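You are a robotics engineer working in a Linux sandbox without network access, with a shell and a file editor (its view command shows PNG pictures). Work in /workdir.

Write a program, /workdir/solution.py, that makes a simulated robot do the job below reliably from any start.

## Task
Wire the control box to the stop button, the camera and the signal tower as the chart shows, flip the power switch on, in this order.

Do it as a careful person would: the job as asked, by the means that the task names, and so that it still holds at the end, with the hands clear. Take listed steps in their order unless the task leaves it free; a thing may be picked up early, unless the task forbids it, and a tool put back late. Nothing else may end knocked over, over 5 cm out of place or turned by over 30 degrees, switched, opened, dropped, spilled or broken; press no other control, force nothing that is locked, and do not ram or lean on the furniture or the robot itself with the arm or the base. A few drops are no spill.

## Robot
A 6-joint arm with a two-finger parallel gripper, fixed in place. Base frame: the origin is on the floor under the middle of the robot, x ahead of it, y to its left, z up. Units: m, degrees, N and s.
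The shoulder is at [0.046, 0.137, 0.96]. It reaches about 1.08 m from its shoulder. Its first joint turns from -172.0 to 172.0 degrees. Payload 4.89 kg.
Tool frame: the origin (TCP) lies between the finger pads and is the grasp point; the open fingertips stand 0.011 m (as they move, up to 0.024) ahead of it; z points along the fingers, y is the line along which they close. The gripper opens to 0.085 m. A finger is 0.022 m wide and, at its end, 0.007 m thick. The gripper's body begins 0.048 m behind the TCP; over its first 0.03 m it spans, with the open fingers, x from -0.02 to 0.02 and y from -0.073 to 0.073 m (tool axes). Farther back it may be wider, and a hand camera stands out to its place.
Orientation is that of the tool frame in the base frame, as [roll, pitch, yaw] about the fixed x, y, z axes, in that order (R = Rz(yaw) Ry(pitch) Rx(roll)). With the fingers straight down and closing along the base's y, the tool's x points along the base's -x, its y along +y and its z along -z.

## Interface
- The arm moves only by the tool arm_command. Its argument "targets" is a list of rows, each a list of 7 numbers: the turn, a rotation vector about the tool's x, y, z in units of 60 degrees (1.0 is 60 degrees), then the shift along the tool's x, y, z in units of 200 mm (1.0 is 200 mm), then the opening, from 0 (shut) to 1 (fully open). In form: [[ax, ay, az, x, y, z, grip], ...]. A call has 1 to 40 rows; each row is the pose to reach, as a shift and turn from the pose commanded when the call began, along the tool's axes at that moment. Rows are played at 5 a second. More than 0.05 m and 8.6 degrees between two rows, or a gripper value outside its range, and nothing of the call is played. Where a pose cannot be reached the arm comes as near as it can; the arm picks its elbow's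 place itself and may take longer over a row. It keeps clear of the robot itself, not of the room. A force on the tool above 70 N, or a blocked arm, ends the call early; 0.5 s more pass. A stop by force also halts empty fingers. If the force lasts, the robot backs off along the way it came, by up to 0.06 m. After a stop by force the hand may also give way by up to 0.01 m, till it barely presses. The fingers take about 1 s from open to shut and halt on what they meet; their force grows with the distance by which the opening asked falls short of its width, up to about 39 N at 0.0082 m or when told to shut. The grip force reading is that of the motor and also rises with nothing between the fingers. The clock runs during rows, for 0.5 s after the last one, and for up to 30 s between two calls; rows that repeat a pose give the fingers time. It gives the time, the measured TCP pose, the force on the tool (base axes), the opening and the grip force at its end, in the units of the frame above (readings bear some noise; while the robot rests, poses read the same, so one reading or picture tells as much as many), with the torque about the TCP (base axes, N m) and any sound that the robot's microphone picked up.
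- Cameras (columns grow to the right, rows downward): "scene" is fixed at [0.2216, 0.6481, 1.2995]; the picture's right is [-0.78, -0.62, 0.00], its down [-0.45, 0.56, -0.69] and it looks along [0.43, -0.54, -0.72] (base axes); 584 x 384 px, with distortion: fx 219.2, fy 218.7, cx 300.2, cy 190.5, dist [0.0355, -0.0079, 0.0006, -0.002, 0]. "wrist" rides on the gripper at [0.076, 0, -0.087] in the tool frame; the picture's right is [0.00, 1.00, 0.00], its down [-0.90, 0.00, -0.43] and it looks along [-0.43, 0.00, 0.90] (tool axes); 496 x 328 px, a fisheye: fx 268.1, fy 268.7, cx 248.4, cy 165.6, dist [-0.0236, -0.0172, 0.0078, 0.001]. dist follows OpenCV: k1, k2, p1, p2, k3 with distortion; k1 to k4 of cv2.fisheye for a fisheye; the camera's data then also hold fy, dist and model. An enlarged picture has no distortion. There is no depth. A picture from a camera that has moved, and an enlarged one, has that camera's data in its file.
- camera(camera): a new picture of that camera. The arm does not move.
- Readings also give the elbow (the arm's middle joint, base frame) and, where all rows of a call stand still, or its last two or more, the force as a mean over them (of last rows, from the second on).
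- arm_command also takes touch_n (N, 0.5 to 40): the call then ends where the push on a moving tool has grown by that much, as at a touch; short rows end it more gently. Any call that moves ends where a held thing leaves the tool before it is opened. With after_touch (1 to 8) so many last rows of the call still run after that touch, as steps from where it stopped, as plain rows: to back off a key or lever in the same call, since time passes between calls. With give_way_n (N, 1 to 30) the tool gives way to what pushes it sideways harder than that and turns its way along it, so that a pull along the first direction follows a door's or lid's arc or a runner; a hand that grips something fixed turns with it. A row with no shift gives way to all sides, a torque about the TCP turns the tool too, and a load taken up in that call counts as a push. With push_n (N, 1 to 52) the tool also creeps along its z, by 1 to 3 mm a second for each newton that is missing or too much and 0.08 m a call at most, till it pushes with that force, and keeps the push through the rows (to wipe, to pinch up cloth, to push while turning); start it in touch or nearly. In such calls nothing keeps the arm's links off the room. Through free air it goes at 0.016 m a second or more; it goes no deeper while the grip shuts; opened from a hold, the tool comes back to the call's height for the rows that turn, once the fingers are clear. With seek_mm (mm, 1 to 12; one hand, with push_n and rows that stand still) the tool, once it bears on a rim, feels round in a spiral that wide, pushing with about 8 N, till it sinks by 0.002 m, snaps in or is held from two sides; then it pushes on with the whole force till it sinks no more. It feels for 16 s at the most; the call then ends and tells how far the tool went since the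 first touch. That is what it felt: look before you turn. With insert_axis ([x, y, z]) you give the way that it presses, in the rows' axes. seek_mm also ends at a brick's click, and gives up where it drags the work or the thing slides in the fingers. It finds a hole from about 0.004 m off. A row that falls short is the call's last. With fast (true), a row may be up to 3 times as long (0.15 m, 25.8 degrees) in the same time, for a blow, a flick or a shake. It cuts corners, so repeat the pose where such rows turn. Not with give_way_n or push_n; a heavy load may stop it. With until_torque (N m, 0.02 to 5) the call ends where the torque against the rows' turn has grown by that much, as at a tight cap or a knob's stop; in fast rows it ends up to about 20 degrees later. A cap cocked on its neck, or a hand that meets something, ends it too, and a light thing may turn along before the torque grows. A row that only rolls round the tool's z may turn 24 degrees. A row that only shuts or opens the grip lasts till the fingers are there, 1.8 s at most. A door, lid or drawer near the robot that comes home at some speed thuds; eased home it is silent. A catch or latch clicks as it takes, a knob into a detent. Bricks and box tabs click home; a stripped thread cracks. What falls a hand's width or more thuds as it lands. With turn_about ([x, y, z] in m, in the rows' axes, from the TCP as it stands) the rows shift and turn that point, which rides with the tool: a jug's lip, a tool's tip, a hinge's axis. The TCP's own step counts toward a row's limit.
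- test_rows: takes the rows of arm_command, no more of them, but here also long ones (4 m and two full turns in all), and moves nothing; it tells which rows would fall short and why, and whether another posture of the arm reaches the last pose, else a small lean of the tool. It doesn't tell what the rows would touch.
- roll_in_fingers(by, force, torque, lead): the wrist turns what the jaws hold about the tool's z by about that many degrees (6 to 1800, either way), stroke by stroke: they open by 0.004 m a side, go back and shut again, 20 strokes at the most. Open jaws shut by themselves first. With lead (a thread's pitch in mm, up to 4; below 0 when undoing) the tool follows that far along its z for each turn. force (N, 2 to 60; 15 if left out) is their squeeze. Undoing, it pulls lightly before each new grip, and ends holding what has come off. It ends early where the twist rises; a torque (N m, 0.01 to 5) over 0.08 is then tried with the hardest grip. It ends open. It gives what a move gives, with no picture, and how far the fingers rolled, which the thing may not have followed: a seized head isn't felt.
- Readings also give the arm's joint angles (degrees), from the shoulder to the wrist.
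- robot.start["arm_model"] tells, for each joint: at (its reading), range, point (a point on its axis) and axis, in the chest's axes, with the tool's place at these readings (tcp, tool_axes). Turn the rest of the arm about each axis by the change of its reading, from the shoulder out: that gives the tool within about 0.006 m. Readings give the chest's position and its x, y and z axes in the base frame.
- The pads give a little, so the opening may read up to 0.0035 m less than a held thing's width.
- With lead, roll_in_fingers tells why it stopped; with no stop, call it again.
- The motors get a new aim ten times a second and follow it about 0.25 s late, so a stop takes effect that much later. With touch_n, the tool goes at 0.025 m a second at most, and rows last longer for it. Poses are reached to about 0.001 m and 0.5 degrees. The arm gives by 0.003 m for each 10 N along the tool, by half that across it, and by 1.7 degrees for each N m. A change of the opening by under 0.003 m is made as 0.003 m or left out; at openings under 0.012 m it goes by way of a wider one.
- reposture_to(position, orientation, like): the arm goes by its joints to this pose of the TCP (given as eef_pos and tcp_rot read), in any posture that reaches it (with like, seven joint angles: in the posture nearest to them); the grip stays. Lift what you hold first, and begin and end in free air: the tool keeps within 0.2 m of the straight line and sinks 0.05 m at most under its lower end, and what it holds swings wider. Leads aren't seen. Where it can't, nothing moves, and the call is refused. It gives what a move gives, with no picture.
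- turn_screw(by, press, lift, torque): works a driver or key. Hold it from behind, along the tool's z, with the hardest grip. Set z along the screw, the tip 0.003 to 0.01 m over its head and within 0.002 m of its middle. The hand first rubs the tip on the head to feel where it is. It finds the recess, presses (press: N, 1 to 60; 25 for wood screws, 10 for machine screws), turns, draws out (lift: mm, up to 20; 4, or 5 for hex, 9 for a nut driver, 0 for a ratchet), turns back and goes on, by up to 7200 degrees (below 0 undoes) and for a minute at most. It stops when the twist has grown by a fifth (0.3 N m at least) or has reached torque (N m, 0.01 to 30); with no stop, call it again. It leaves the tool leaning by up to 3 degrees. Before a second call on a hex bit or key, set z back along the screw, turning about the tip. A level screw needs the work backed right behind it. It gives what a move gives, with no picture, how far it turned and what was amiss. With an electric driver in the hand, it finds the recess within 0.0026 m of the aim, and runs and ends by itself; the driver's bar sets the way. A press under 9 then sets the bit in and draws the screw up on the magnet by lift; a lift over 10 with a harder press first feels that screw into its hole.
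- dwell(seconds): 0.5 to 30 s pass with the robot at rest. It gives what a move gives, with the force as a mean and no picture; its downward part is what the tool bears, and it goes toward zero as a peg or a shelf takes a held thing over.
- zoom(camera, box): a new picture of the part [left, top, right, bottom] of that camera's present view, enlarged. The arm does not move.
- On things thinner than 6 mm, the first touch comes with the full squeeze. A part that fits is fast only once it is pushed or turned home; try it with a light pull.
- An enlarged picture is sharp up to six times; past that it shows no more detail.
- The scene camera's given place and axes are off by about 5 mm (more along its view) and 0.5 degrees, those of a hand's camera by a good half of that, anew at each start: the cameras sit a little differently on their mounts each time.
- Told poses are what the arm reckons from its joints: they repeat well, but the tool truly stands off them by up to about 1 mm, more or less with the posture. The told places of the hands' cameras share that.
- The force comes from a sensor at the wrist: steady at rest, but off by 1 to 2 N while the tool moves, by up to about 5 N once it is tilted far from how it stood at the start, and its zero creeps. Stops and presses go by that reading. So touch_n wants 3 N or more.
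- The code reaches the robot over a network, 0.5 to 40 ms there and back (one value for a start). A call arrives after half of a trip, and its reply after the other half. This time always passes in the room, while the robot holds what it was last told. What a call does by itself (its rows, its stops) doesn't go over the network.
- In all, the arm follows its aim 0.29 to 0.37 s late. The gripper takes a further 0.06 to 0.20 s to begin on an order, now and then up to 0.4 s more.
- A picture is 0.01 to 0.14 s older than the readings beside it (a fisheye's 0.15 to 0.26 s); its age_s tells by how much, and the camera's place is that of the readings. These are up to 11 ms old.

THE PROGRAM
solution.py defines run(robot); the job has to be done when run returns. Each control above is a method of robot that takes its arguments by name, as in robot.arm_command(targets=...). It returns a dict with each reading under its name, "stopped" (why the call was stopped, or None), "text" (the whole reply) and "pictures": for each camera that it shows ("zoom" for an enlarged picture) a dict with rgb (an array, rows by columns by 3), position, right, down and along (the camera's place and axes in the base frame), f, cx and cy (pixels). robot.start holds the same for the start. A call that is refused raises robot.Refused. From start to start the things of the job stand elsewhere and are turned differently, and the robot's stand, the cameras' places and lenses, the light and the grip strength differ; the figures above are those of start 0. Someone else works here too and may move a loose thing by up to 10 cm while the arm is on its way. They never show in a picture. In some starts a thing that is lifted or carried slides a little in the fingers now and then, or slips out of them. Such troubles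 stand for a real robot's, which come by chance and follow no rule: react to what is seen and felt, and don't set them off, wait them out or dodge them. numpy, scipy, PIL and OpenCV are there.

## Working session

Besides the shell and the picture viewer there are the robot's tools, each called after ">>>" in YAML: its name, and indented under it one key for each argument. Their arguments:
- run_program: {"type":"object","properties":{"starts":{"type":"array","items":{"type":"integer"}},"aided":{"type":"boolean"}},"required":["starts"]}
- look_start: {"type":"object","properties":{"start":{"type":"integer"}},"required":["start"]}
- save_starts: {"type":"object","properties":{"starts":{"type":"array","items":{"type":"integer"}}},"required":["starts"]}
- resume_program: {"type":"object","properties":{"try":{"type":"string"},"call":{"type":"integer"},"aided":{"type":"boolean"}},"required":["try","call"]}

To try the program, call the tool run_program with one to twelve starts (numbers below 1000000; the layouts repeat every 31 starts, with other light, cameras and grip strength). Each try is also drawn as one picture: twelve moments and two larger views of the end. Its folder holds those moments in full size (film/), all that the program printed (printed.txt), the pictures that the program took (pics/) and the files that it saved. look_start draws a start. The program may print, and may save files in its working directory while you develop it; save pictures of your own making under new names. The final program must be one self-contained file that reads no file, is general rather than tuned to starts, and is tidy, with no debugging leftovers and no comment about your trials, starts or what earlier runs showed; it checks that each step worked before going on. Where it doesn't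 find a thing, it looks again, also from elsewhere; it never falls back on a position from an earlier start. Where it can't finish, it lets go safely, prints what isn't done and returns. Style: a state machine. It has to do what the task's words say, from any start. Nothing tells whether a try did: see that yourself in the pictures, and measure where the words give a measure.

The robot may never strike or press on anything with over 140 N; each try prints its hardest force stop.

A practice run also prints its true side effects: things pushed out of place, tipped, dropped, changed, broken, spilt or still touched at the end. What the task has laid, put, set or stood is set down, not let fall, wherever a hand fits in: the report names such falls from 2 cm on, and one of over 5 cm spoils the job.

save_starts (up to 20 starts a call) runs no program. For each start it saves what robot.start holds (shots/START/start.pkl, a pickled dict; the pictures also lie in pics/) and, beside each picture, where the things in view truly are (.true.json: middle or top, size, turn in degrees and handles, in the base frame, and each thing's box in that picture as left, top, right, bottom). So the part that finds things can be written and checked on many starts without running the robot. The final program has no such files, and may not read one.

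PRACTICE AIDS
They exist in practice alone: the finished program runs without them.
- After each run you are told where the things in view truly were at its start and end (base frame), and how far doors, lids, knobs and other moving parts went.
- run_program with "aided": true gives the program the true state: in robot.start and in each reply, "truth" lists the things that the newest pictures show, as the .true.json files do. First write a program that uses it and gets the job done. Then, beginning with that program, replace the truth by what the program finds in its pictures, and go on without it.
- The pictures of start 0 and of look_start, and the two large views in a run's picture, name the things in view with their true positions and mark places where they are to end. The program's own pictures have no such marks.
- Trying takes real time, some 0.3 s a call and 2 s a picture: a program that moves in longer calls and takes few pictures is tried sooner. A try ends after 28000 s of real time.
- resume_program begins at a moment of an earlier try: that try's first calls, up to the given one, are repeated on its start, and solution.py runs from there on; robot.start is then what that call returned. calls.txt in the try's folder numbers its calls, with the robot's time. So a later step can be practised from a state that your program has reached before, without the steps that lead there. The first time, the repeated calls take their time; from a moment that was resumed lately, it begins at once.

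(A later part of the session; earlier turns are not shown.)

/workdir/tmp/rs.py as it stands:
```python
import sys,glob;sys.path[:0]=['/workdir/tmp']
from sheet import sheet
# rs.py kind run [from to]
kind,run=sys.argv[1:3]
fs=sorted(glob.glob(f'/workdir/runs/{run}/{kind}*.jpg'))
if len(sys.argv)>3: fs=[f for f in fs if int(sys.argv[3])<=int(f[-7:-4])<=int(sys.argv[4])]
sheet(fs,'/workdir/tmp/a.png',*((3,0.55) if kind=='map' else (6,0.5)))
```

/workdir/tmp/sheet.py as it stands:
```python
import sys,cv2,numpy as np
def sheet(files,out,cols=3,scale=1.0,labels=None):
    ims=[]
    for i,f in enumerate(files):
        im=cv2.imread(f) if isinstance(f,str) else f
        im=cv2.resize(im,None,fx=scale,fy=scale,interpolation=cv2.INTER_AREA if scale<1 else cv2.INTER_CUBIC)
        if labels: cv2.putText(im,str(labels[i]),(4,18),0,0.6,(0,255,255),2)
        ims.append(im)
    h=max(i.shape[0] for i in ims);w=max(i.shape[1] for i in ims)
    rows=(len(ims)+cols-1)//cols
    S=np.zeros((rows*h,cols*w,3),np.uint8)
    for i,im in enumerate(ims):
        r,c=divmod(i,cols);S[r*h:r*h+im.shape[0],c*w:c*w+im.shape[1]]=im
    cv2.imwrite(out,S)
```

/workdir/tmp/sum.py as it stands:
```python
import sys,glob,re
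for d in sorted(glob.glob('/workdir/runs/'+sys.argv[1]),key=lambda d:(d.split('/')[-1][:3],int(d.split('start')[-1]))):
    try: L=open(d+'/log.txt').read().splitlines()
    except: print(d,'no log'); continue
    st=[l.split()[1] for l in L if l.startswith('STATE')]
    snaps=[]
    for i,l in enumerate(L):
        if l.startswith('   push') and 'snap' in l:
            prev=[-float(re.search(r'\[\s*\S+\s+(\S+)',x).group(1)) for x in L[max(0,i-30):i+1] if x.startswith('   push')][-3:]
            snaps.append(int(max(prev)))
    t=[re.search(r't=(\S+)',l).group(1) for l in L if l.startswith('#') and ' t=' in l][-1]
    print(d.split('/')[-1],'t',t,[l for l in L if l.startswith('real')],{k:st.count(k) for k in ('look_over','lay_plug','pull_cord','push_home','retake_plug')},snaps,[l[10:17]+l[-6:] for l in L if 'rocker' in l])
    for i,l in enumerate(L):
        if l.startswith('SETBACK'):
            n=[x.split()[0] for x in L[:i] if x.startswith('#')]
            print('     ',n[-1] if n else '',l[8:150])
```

>>> run_program:
  starts: [65,67,75,76,77,81,87,91,71,86,92,85]
  aided: true

```text
start 65: the program ran to its end; ended at 706 s after 301 calls; force stops 0; side effects: none; picture: runs/029_start65/film.png
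truly, at the start (base frame, m): red lead middle [0.433, 0.649, 0.743]; red plug middle [0.256, 0.669, 0.748], turned 83.0 degrees; red plug middle [0.609, 0.627, 0.748], turned -97.0 degrees; blue lead middle [0.487, 0.542, 0.743]; blue plug middle [0.284, 0.572, 0.746], turned 81.0 degrees; blue plug middle [0.689, 0.511, 0.746], turned -99.0 degrees; yellow lead middle [0.542, 0.452, 0.743]; yellow plug middle [0.309, 0.456, 0.747], turned 88.0 degrees; yellow plug middle [0.774, 0.442, 0.747], turned -92.0 degrees; power switch middle [0.445, 0.732, 0.816], turned to -10.0 degrees (shut -10.0, open 10.0)
truly, at the end (base frame, m): red lead middle [0.244, 0.586, 0.765]; red plug middle [0.18, 0.68, 0.78], turned -4.0 degrees; red plug middle [0.305, 0.679, 0.78], turned -180.0 degrees; blue lead middle [0.505, 0.58, 0.759]; blue plug middle [0.405, 0.681, 0.78], turned 0.0 degrees; blue plug middle [0.585, 0.681, 0.78], turned 0.0 degrees; yellow lead middle [0.589, 0.572, 0.758]; yellow plug middle [0.455, 0.679, 0.78], turned 0.0 degrees; yellow plug middle [0.71, 0.679, 0.78], turned 0.0 degrees; power switch middle [0.445, 0.732, 0.816], turned to 10.0 degrees (shut -10.0, open 10.0); wiring chart middle [0.506, 0.947, 0.873], turned -3.0 degrees
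truly, parts that move: power switch turns from -10 (shut) to 10 (open) degrees: -10 at the start, -10 to 10 on the way, 10 at the end
All three leads are wired and the power is on.

start 67: the program ran to its end; ended at 793 s after 325 calls; force stops 0; side effects: none; picture: runs/029_start67/film.png
truly, at the start (base frame, m): red lead middle [0.663, 0.189, 0.743]; red plug middle [0.522, 0.297, 0.748], turned 52.0 degrees; red plug middle [0.801, 0.079, 0.748], turned -132.0 degrees; blue lead middle [0.717, 0.065, 0.744]; blue plug middle [0.624, 0.248, 0.749], turned 23.0 degrees; blue plug middle [0.818, -0.111, 0.746], turned -153.0 degrees; yellow lead middle [0.66, 0.103, 0.744]; yellow plug middle [0.457, 0.218, 0.747], turned 61.0 degrees; yellow plug middle [0.866, -0.003, 0.747], turned -117.0 degrees; power switch middle [0.797, 0.168, 0.816], turned to -10.0 degrees (shut -10.0, open 10.0)
truly, at the end (base frame, m): red lead middle [0.56, 0.201, 0.761]; red plug middle [0.572, 0.318, 0.78], turned -46.0 degrees; red plug middle [0.661, 0.23, 0.78], turned -45.0 degrees; blue lead middle [0.732, 0.018, 0.76]; blue plug middle [0.733, 0.16, 0.78], turned -45.0 degrees; blue plug middle [0.86, 0.033, 0.78], turned -45.0 degrees; yellow lead middle [0.778, -0.038, 0.763]; yellow plug middle [0.767, 0.123, 0.78], turned 135.0 degrees; yellow plug middle [0.947, -0.057, 0.78], turned 136.0 degrees; power switch middle [0.797, 0.168, 0.816], turned to 10.0 degrees (shut -10.0, open 10.0); wiring chart middle [0.972, 0.24, 0.873], turned -39.0 degrees
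truly, parts that move: power switch turns from -10 (shut) to 10 (open) degrees: -10 at the start, -10 to 10 on the way, 10 at the end
All three leads are wired and the power is on.

start 75: the program ran to its end; ended at 998 s after 394 calls; force stops 0; side effects: none; picture: runs/029_start75/film.png
truly, at the start (base frame, m): red lead middle [0.521, 0.49, 0.743]; red plug middle [0.344, 0.479, 0.748], turned 93.0 degrees; red plug middle [0.699, 0.499, 0.748], turned -87.0 degrees; blue lead middle [0.507, 0.406, 0.743]; blue plug middle [0.303, 0.399, 0.746], turned 92.0 degrees; blue plug middle [0.711, 0.411, 0.751], turned -86.0 degrees; yellow lead middle [0.702, 0.405, 0.743]; yellow plug middle [0.472, 0.377, 0.747], turned 96.0 degrees; power switch middle [0.545, 0.632, 0.816], turned to -10.0 degrees (shut -10.0, open 10.0)
truly, at the end (base frame, m): red lead middle [0.353, 0.488, 0.76]; red plug middle [0.28, 0.58, 0.78], turned 0.0 degrees; red plug middle [0.405, 0.579, 0.78], turned 0.0 degrees; blue lead middle [0.613, 0.482, 0.76]; blue plug middle [0.505, 0.581, 0.78], turned 1.0 degrees; blue plug middle [0.685, 0.581, 0.78], turned 0.0 degrees; yellow lead middle [0.666, 0.478, 0.764]; yellow plug middle [0.555, 0.579, 0.78], turned -180.0 degrees; yellow plug middle [0.81, 0.579, 0.78], turned 180.0 degrees; power switch middle [0.545, 0.632, 0.816], turned to 10.0 degrees (shut -10.0, open 10.0); wiring chart middle [0.452, 0.856, 0.873], turned 2.0 degrees
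truly, parts that move: power switch turns from -10 (shut) to 10 (open) degrees: -10 at the start, -10 to 10 on the way, 10 at the end
All three leads are wired and the power is on.

start 76: the program ran to its end; ended at 684 s after 286 calls; force stops 0; side effects: none; picture: runs/029_start76/film.png
truly, at the start (base frame, m): red lead middle [0.46, 0.572, 0.743]; red plug middle [0.287, 0.532, 0.748], turned 103.0 degrees; red plug middle [0.633, 0.611, 0.748], turned -77.0 degrees; blue lead middle [0.594, 0.528, 0.743]; blue plug middle [0.395, 0.483, 0.746], turned 102.0 degrees; blue plug middle [0.794, 0.571, 0.746], turned -78.0 degrees; yellow lead middle [0.6, 0.465, 0.743]; yellow plug middle [0.368, 0.437, 0.747], turned 96.0 degrees; yellow plug middle [0.831, 0.486, 0.747], turned -84.0 degrees; power switch middle [0.545, 0.683, 0.816], turned to -10.0 degrees (shut -10.0, open 10.0)
truly, at the end (base frame, m): red lead middle [0.353, 0.538, 0.76]; red plug middle [0.28, 0.63, 0.78], turned 0.0 degrees; red plug middle [0.405, 0.63, 0.78], turned 0.0 degrees; blue lead middle [0.607, 0.539, 0.758]; blue plug middle [0.505, 0.631, 0.78], turned 0.0 degrees; blue plug middle [0.685, 0.631, 0.78], turned 0.0 degrees; yellow lead middle [0.692, 0.525, 0.757]; yellow plug middle [0.555, 0.63, 0.78], turned 0.0 degrees; yellow plug middle [0.81, 0.629, 0.781], turned -1.0 degrees; power switch middle [0.545, 0.683, 0.816], turned to 10.0 degrees (shut -10.0, open 10.0); wiring chart middle [0.589, 0.869, 0.873], turned -10.0 degrees
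truly, parts that move: power switch turns from -10 (shut) to 10 (open) degrees: -10 at the start, -10 to 10 on the way, 10 at the end
All three leads are wired and the power is on.

start 77: the program ran to its end; ended at 629 s after 270 calls; force stops 0; side effects: none; picture: runs/029_start77/film.png
truly, at the start (base frame, m): red lead middle [0.453, 0.623, 0.743]; red plug middle [0.275, 0.622, 0.748], turned 90.0 degrees; red plug middle [0.631, 0.622, 0.748], turned -90.0 degrees; blue lead middle [0.552, 0.534, 0.743]; blue plug middle [0.349, 0.557, 0.746], turned 84.0 degrees; blue plug middle [0.756, 0.511, 0.746], turned -97.0 degrees; yellow lead middle [0.622, 0.584, 0.744]; yellow plug middle [0.401, 0.512, 0.747], turned 107.0 degrees; yellow plug middle [0.846, 0.648, 0.747], turned -73.0 degrees
truly, at the end (base frame, m): red lead middle [0.302, 0.588, 0.76]; red plug middle [0.23, 0.68, 0.78], turned 0.0 degrees; red plug middle [0.355, 0.68, 0.78], turned 0.0 degrees; blue lead middle [0.555, 0.58, 0.759]; blue plug middle [0.455, 0.681, 0.78], turned 0.0 degrees; blue plug middle [0.635, 0.681, 0.78], turned 0.0 degrees; yellow lead middle [0.639, 0.573, 0.758]; yellow plug middle [0.505, 0.68, 0.78], turned 0.0 degrees; yellow plug middle [0.76, 0.68, 0.78], turned -1.0 degrees; power switch middle [0.495, 0.733, 0.816], turned to 10.0 degrees (shut -10.0, open 10.0); wiring chart middle [0.548, 0.934, 0.873], turned 4.0 degrees
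truly, parts that move: power switch turns from -10 (shut) to 10 (open) degrees: -10 at the start, -10 to 10 on the way, 10 at the end
All three leads are wired and the power is on.

start 81: the program ran to its end; ended at 745 s after 311 calls; force stops 0; side effects: none; picture: runs/029_start81/film.png
truly, at the start (base frame, m): red lead middle [0.416, 0.502, 0.745]; red plug middle [0.244, 0.458, 0.747], turned 95.0 degrees; red plug middle [0.568, 0.589, 0.748], turned -55.0 degrees; blue lead middle [0.455, 0.526, 0.743]; blue plug middle [0.254, 0.526, 0.746], turned 97.0 degrees; blue plug middle [0.657, 0.512, 0.746], turned -90.0 degrees; yellow lead middle [0.503, 0.559, 0.743]; yellow plug middle [0.271, 0.579, 0.747], turned 84.0 degrees; yellow plug middle [0.734, 0.532, 0.747], turned -96.0 degrees; power switch middle [0.495, 0.682, 0.816], turned to -10.0 degrees (shut -10.0, open 10.0)
truly, at the end (base frame, m): red lead middle [0.301, 0.538, 0.76]; red plug middle [0.23, 0.63, 0.78], turned 0.0 degrees; red plug middle [0.355, 0.63, 0.78], turned 0.0 degrees; blue lead middle [0.555, 0.53, 0.759]; blue plug middle [0.455, 0.631, 0.78], turned 0.0 degrees; blue plug middle [0.635, 0.631, 0.78], turned 0.0 degrees; yellow lead middle [0.638, 0.522, 0.758]; yellow plug middle [0.505, 0.629, 0.78], turned 0.0 degrees; yellow plug middle [0.76, 0.629, 0.78], turned 0.0 degrees; power switch middle [0.495, 0.682, 0.816], turned to 10.0 degrees (shut -10.0, open 10.0); wiring chart middle [0.398, 0.875, 0.873], turned 11.0 degrees
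truly, parts that move: power switch turns from -10 (shut) to 10 (open) degrees: -10 at the start, -10 to 10 on the way, 10 at the end
lay_plug: the lead has caught on something
choose: a red plug is not in sight
choose: a red plug is not in sight
All three leads are wired and the power is on.

start 87: the program ran to its end; ended at 593 s after 253 calls; force stops 0; side effects: none; picture: runs/029_start87/film.png
truly, at the start (base frame, m): red lead middle [0.867, -0.131, 0.743]; red plug middle [1.004, -0.018, 0.748], turned -51.0 degrees; red plug middle [0.729, -0.244, 0.748], turned 129.0 degrees; blue lead middle [0.626, -0.281, 0.743]; blue plug middle [0.716, -0.097, 0.746], turned -26.0 degrees; blue plug middle [0.536, -0.464, 0.746], turned 154.0 degrees; yellow lead middle [0.544, -0.244, 0.743]; yellow plug middle [0.676, -0.052, 0.747], turned -35.0 degrees; yellow plug middle [0.407, -0.432, 0.747], turned 145.0 degrees; power switch middle [0.804, -0.302, 0.816], turned to -10.0 degrees (shut -10.0, open 10.0); scrap tray middle [0.322, -0.576, 0.752], turned -135.0 degrees
truly, at the end (base frame, m): red lead middle [0.839, -0.062, 0.763]; red plug middle [0.954, -0.077, 0.78], turned -135.0 degrees; red plug middle [0.866, -0.166, 0.78], turned -134.0 degrees; blue lead middle [0.654, -0.237, 0.759]; blue plug middle [0.797, -0.238, 0.78], turned -135.0 degrees; blue plug middle [0.669, -0.365, 0.78], turned -135.0 degrees; yellow lead middle [0.59, -0.291, 0.758]; yellow plug middle [0.76, -0.272, 0.78], turned -135.0 degrees; yellow plug middle [0.58, -0.452, 0.78], turned -135.0 degrees; power switch middle [0.804, -0.302, 0.816], turned to 10.0 degrees (shut -10.0, open 10.0); wiring chart middle [0.892, -0.483, 0.873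], turned -140.0 degrees
truly, parts that move: power switch turns from -10 (shut) to 10 (open) degrees: -10 at the start, -10 to 10 on the way, 10 at the end
All three leads are wired and the power is on.

start 91: the program ran to its end; ended at 769 s after 322 calls; force stops 0; side effects: none; picture: runs/029_start91/film.png
truly, at the start (base frame, m): red lead middle [0.429, 0.615, 0.743]; red plug middle [0.253, 0.595, 0.748], turned 96.0 degrees; red plug middle [0.606, 0.634, 0.748], turned -84.0 degrees; blue lead middle [0.492, 0.649, 0.743]; blue plug middle [0.287, 0.643, 0.746], turned 92.0 degrees; blue plug middle [0.696, 0.654, 0.746], turned -88.0 degrees; yellow lead middle [0.633, 0.503, 0.743]; yellow plug middle [0.4, 0.515, 0.747], turned 86.0 degrees; yellow plug middle [0.865, 0.484, 0.747], turned -94.0 degrees
truly, at the end (base frame, m): red lead middle [0.337, 0.618, 0.763]; red plug middle [0.23, 0.68, 0.78], turned 1.0 degrees; red plug middle [0.356, 0.68, 0.78], turned 2.0 degrees; blue lead middle [0.499, 0.619, 0.765]; blue plug middle [0.455, 0.681, 0.78], turned 0.0 degrees; blue plug middle [0.635, 0.681, 0.78], turned 0.0 degrees; yellow lead middle [0.64, 0.573, 0.758]; yellow plug middle [0.505, 0.68, 0.78], turned 1.0 degrees; yellow plug middle [0.76, 0.68, 0.78], turned -1.0 degrees; power switch middle [0.495, 0.733, 0.816], turned to 10.0 degrees (shut -10.0, open 10.0); wiring chart middle [0.577, 0.923, 0.873], turned 5.0 degrees
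truly, parts that move: power switch turns from -10 (shut) to 10 (open) degrees: -10 at the start, -10 to 10 on the way, 10 at the end
All three leads are wired and the power is on.

start 71: the program ran to its end; ended at 745 s after 313 calls; force stops 0; side effects: none; picture: runs/029_start71/film.png
truly, at the start (base frame, m): red lead middle [0.297, 0.667, 0.745]; red plug middle [0.118, 0.679, 0.747], turned 85.0 degrees; red plug middle [0.475, 0.664, 0.748], turned -90.0 degrees; blue lead middle [0.469, 0.634, 0.743]; blue plug middle [0.274, 0.697, 0.746], turned 72.0 degrees; blue plug middle [0.663, 0.569, 0.746], turned -108.0 degrees; yellow lead middle [0.34, 0.607, 0.743]; yellow plug middle [0.11, 0.574, 0.747], turned 97.0 degrees; yellow plug middle [0.571, 0.635, 0.748], turned -83.0 degrees; power switch middle [0.395, 0.782, 0.816], turned to -10.0 degrees (shut -10.0, open 10.0)
truly, at the end (base frame, m): red lead middle [0.186, 0.637, 0.77]; red plug middle [0.13, 0.73, 0.78], turned 180.0 degrees; red plug middle [0.255, 0.73, 0.78], turned 180.0 degrees; blue lead middle [0.455, 0.63, 0.759]; blue plug middle [0.355, 0.731, 0.78], turned 0.0 degrees; blue plug middle [0.535, 0.731, 0.78], turned 0.0 degrees; yellow lead middle [0.538, 0.622, 0.758]; yellow plug middle [0.405, 0.729, 0.78], turned 0.0 degrees; yellow plug middle [0.66, 0.729, 0.78], turned -1.0 degrees; power switch middle [0.395, 0.782, 0.816], turned to 10.0 degrees (shut -10.0, open 10.0); wiring chart middle [0.329, 0.985, 0.873], turned -3.0 degrees
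truly, parts that move: power switch turns from -10 (shut) to 10 (open) degrees: -10 at the start, -10 to 10 on the way, 10 at the end
All three leads are wired and the power is on.

start 86: the program ran to its end; ended at 590 s after 254 calls; force stops 0; side effects: none; picture: runs/029_start86/film.png
truly, at the start (base frame, m): red lead middle [0.729, 0.429, 0.743]; red plug middle [0.723, 0.606, 0.748], turned 1.0 degrees; red plug middle [0.733, 0.251, 0.748], turned -179.0 degrees; blue lead middle [0.759, 0.161, 0.743]; blue plug middle [0.744, 0.365, 0.746], turned 4.0 degrees; blue plug middle [0.773, -0.043, 0.746], turned -176.0 degrees; yellow lead middle [0.678, 0.133, 0.743]; yellow plug middle [0.678, 0.365, 0.747], turned -1.0 degrees; yellow plug middle [0.671, -0.1, 0.747], turned 179.0 degrees; power switch middle [0.832, 0.305, 0.816], turned to -10.0 degrees (shut -10.0, open 10.0)
truly, at the end (base frame, m): red lead middle [0.689, 0.496, 0.76]; red plug middle [0.78, 0.57, 0.78], turned -90.0 degrees; red plug middle [0.78, 0.445, 0.78], turned -90.0 degrees; blue lead middle [0.68, 0.246, 0.76]; blue plug middle [0.781, 0.345, 0.78], turned -90.0 degrees; blue plug middle [0.781, 0.165, 0.78], turned -90.0 degrees; yellow lead middle [0.672, 0.161, 0.758]; yellow plug middle [0.78, 0.295, 0.78], turned -90.0 degrees; yellow plug middle [0.78, 0.04, 0.78], turned -90.0 degrees; power switch middle [0.832, 0.305, 0.816], turned to 10.0 degrees (shut -10.0, open 10.0); wiring chart middle [1.053, 0.275, 0.873], turned -97.0 degrees
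truly, parts that move: power switch turns from -10 (shut) to 10 (open) degrees: -10 at the start, -10 to 10 on the way, 10 at the end
All three leads are wired and the power is on.

start 92: the program ran to its end; ended at 538 s after 236 calls; force stops 0; side effects: none; picture: runs/029_start92/film.png
truly, at the start (base frame, m): red lead middle [0.363, 0.588, 0.743]; red plug middle [0.185, 0.582, 0.748], turned 92.0 degrees; red plug middle [0.54, 0.594, 0.748], turned -88.0 degrees; blue lead middle [0.493, 0.499, 0.743]; blue plug middle [0.289, 0.487, 0.746], turned 93.0 degrees; blue plug middle [0.697, 0.509, 0.746], turned -87.0 degrees; yellow lead middle [0.469, 0.391, 0.743]; yellow plug middle [0.236, 0.394, 0.747], turned 89.0 degrees; yellow plug middle [0.702, 0.382, 0.747], turned -91.0 degrees; power switch middle [0.395, 0.683, 0.816], turned to -10.0 degrees (shut -10.0, open 10.0)
truly, at the end (base frame, m): red lead middle [0.206, 0.539, 0.762]; red plug middle [0.13, 0.63, 0.78], turned 0.0 degrees; red plug middle [0.255, 0.629, 0.781], turned 1.0 degrees; blue lead middle [0.455, 0.53, 0.759]; blue plug middle [0.355, 0.631, 0.78], turned 0.0 degrees; blue plug middle [0.535, 0.631, 0.78], turned 0.0 degrees; yellow lead middle [0.539, 0.522, 0.758]; yellow plug middle [0.405, 0.63, 0.78], turned 0.0 degrees; yellow plug middle [0.66, 0.63, 0.78], turned -1.0 degrees; power switch middle [0.395, 0.683, 0.816], turned to 10.0 degrees (shut -10.0, open 10.0); wiring chart middle [0.365, 0.881, 0.873], turned 12.0 degrees
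truly, parts that move: power switch turns from -10 (shut) to 10 (open) degrees: -10 at the start, -10 to 10 on the way, 10 at the end
All three leads are wired and the power is on.

start 85: the program ran to its end; ended at 599 s after 265 calls; force stops 0; side effects: none; picture: runs/029_start85/film.png
truly, at the start (base frame, m): red lead middle [0.414, 0.567, 0.743]; red plug middle [0.236, 0.569, 0.748], turned 89.0 degrees; red plug middle [0.591, 0.563, 0.748], turned -91.0 degrees; blue lead middle [0.435, 0.466, 0.743]; blue plug middle [0.236, 0.496, 0.746], turned 85.0 degrees; blue plug middle [0.633, 0.452, 0.746], turned -81.0 degrees; yellow lead middle [0.604, 0.466, 0.744]; yellow plug middle [0.377, 0.415, 0.747], turned 97.0 degrees; yellow plug middle [0.835, 0.494, 0.747], turned -86.0 degrees; power switch middle [0.445, 0.682, 0.816], turned to -10.0 degrees (shut -10.0, open 10.0)
truly, at the end (base frame, m): red lead middle [0.252, 0.538, 0.761]; red plug middle [0.18, 0.63, 0.78], turned 0.0 degrees; red plug middle [0.305, 0.629, 0.78], turned -1.0 degrees; blue lead middle [0.505, 0.53, 0.759]; blue plug middle [0.405, 0.631, 0.78], turned 0.0 degrees; blue plug middle [0.585, 0.631, 0.78], turned 0.0 degrees; yellow lead middle [0.589, 0.522, 0.757]; yellow plug middle [0.455, 0.629, 0.779], turned -1.0 degrees; yellow plug middle [0.71, 0.629, 0.78], turned -1.0 degrees; power switch middle [0.445, 0.682, 0.816], turned to 10.0 degrees (shut -10.0, open 10.0); wiring chart middle [0.405, 0.884, 0.873], turned 12.0 degrees
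truly, parts that move: power switch turns from -10 (shut) to 10 (open) degrees: -10 at the start, -10 to 10 on the way, 10 at the end
All three leads are wired and the power is on.
```

```bash
cd /workdir; ls; ls dev; wc -l dev/p*.py; python3 tmp/sum.py '029_*'
```

```text
dev
dev_bak4
dev_bak5
dev_bak6
dev_bak7
pics
runs
shots
solution.py
start0
tmp
build.sh
ex1.py
ex2.py
ex3.py
ex4.py
ex5.py
ex6.py
ex7.py
ex8.py
ex_resume.py
ex_roll.py
faults.py
hook.py
lib0.py
load.py
p1_base.py
p2_arm.py
p3_sockets.py
p4_leads.py
p5_plans.py
p6_job.py
truths.py
  242 dev/p1_base.py
  249 dev/p2_arm.py
   98 dev/p3_sockets.py
  308 dev/p4_leads.py
  326 dev/p5_plans.py
  614 dev/p6_job.py
 1837 total
029_start65 t 705.6 ['real 833 pics 51'] {'look_over': 13, 'lay_plug': 5, 'pull_cord': 1, 'push_home': 6, 'retake_plug': 0} [19, 17, 11, 12, 15, 21] ['-0.00403 True']
029_start67 t 793.2 ['real 877 pics 52'] {'look_over': 15, 'lay_plug': 4, 'pull_cord': 4, 'push_home': 6, 'retake_plug': 0} [11, 18, 18, 15, 23, 17] ['-0.00372 True']
029_start71 t 744.8 ['real 901 pics 52'] {'look_over': 14, 'lay_plug': 5, 'pull_cord': 2, 'push_home': 6, 'retake_plug': 0} [15, 19, 11, 10, 11, 19] ['-0.00404 True']
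029_start75 t 997.7 ['real 1180 pics 60'] {'look_over': 19, 'lay_plug': 8, 'pull_cord': 4, 'push_home': 6, 'retake_plug': 0} [16, 17, 15, 18, 18, 15] ['-0.00347 True']
029_start76 t 684.1 ['real 832 pics 49'] {'look_over': 12, 'lay_plug': 4, 'pull_cord': 1, 'push_home': 6, 'retake_plug': 0} [13, 19, 12, 14, 16, 13] ['-0.00353 True']
029_start77 t 629.4 ['real 719 pics 47'] {'look_over': 11, 'lay_plug': 3, 'pull_cord': 1, 'push_home': 6, 'retake_plug': 0} [10, 9, 9, 13, 8, 9] ['-0.00377 True']
029_start81 t 745.3 ['real 885 pics 53'] {'look_over': 15, 'lay_plug': 5, 'pull_cord': 1, 'push_home': 6, 'retake_plug': 0} [17, 18, 18, 17, 19, 14] ['-0.00354 True']
      #123 lay_plug the lead has caught on something
      #132 choose a red plug is not in sight
      #135 choose a red plug is not in sight
029_start85 t 598.9 ['real 687 pics 47'] {'look_over': 10, 'lay_plug': 3, 'pull_cord': 0, 'push_home': 7, 'retake_plug': 0} [19, 23, 15, 13, 24, 14] ['-0.00366 True']
029_start86 t 590.2 ['real 662 pics 46'] {'look_over': 10, 'lay_plug': 2, 'pull_cord': 1, 'push_home': 6, 'retake_plug': 0} [17, 16, 13, 10, 19, 19] ['-0.00352 True']
029_start87 t 593.1 ['real 662 pics 44'] {'look_over': 10, 'lay_plug': 1, 'pull_cord': 2, 'push_home': 6, 'retake_plug': 0} [21, 8, 10, 15, 18, 17] ['-0.00346 True']
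029_start91 t 769.2 ['real 925 pics 51'] {'look_over': 14, 'lay_plug': 3, 'pull_cord': 4, 'push_home': 6, 'retake_plug': 0} [18, 17, 17, 16, 23, 24] ['-0.00392 True']
029_start92 t 537.9 ['real 603 pics 43'] {'look_over': 9, 'lay_plug': 1, 'pull_cord': 1, 'push_home': 6, 'retake_plug': 0} [18, 14, 13, 18, 22, 17] ['-0.00395 True']
```

```bash
cd /workdir; cat dev/build.sh
```

```text
#!/bin/bash
# build.sh dev | final
cd /workdir/dev
if [ "$1" = dev ]; then cat p[1-9]_*.py hook.py $2 > ../solution.py
else cat p[1-9]_*.py | grep -v '# dev$' > ../solution.py; fi
python3 -m py_compile ../solution.py && wc -l ../solution.py; rm -rf ../__pycache__
```

```bash
cd /workdir
grep -E '^   (map|tug|sure|doubtful|relay|roll)|SETBACK' runs/029_start81/log.txt | cut -c1-220; python3 tmp/rs.py map 029_start81
```

```text
   map [] {'red': [(-253, -185, 180), (72, -55, 29)], 'blue': [(-239, -117, -170), (160, -131, 0)], 'yellow': [(-227, -61, 170), (240, -111, -10)]}
   map [] {'red': [(-251, -185, 180), (74, -55, 29)], 'blue': [(-237, -119, -170), (160, -131, 0)], 'yellow': [(-227, -63, 170), (242, -111, -10)]}
   map [] {'red': [(-253, -189, -170), (74, -61, 40)], 'blue': [(-239, -119, -170), (160, -131, 0)], 'yellow': [(-47, -93, 160), (394, -241, -10)]}
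   map [] {'red': [(-253, -197, 150), (54, -173, 50)], 'blue': [(-239, -119, -170), (160, -131, 0)], 'yellow': [(-77, -245, 170), (392, -237, -10)]}
   map [] {'red': [(-249, -199, 160), (88, -169, 29)], 'blue': [(-239, -119, -170), (158, -131, 0)], 'yellow': [(-59, -213, 170), (404, -237, 0)]}
   map [] {'red': [(-249, -199, 160), (88, -169, 29)], 'blue': [(-19, -133, 170), (382, -159, 0)], 'yellow': [(-61, -213, 170), (404, -237, 0)]}
   map ['OUT'] {'red': [(0, -209, -10)], 'blue': [(-19, -133, 170), (382, -159, 0)], 'yellow': [(-65, -191, 160), (404, -235, 0)]}
SETBACK lay_plug the lead has caught on something
   map ['OUT'] {'red': [], 'blue': [(-19, -133, 170), (382, -159, 0)], 'yellow': [(-83, -205, 160), (384, -233, 0)]}
SETBACK choose a red plug is not in sight
   map ['OUT'] {'red': [], 'blue': [(-19, -133, 170), (384, -159, 0)], 'yellow': [(-79, -205, 160), (384, -233, 0)]}
SETBACK choose a red plug is not in sight
   map ['OUT'] {'red': [], 'blue': [(-21, -133, 170), (380, -159, 0)], 'yellow': [(-83, -205, 160), (382, -233, 0)]}
   sure 0 firm_grasp [-0.147 -0.213] [-0.147 -0.214]
   tug red [-0.138 -0.188  0.024] [-0.208 -0.188  0.024]
   map ['OUT'] {'red': [(-89, -245, 0)], 'blue': [(-19, -133, 170), (382, -159, 0)], 'yellow': [(-83, -203, 170), (382, -235, 0)]}
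   map ['OUT', 'STOP'] {'red': [], 'blue': [(-19, -133, 170), (382, -159, 0)], 'yellow': [(-83, -203, 170), (382, -235, 0)]}
   map ['OUT', 'STOP', 'CAM'] {'red': [], 'blue': [(290, -165, 0)], 'yellow': [(-83, -203, 170), (382, -235, 0)]}
   map ['OUT', 'STOP', 'CAM', 'NET'] {'red': [], 'blue': [], 'yellow': [(-83, -203, 170), (382, -235, 0)]}
   map ['OUT', 'STOP', 'CAM', 'NET', 'LAMP'] {'red': [], 'blue': [], 'yellow': [(382, -237, -10)]}
   map ['OUT', 'STOP', 'CAM', 'NET', 'LAMP', 'IN'] {'red': [], 'blue': [], 'yellow': []}
```

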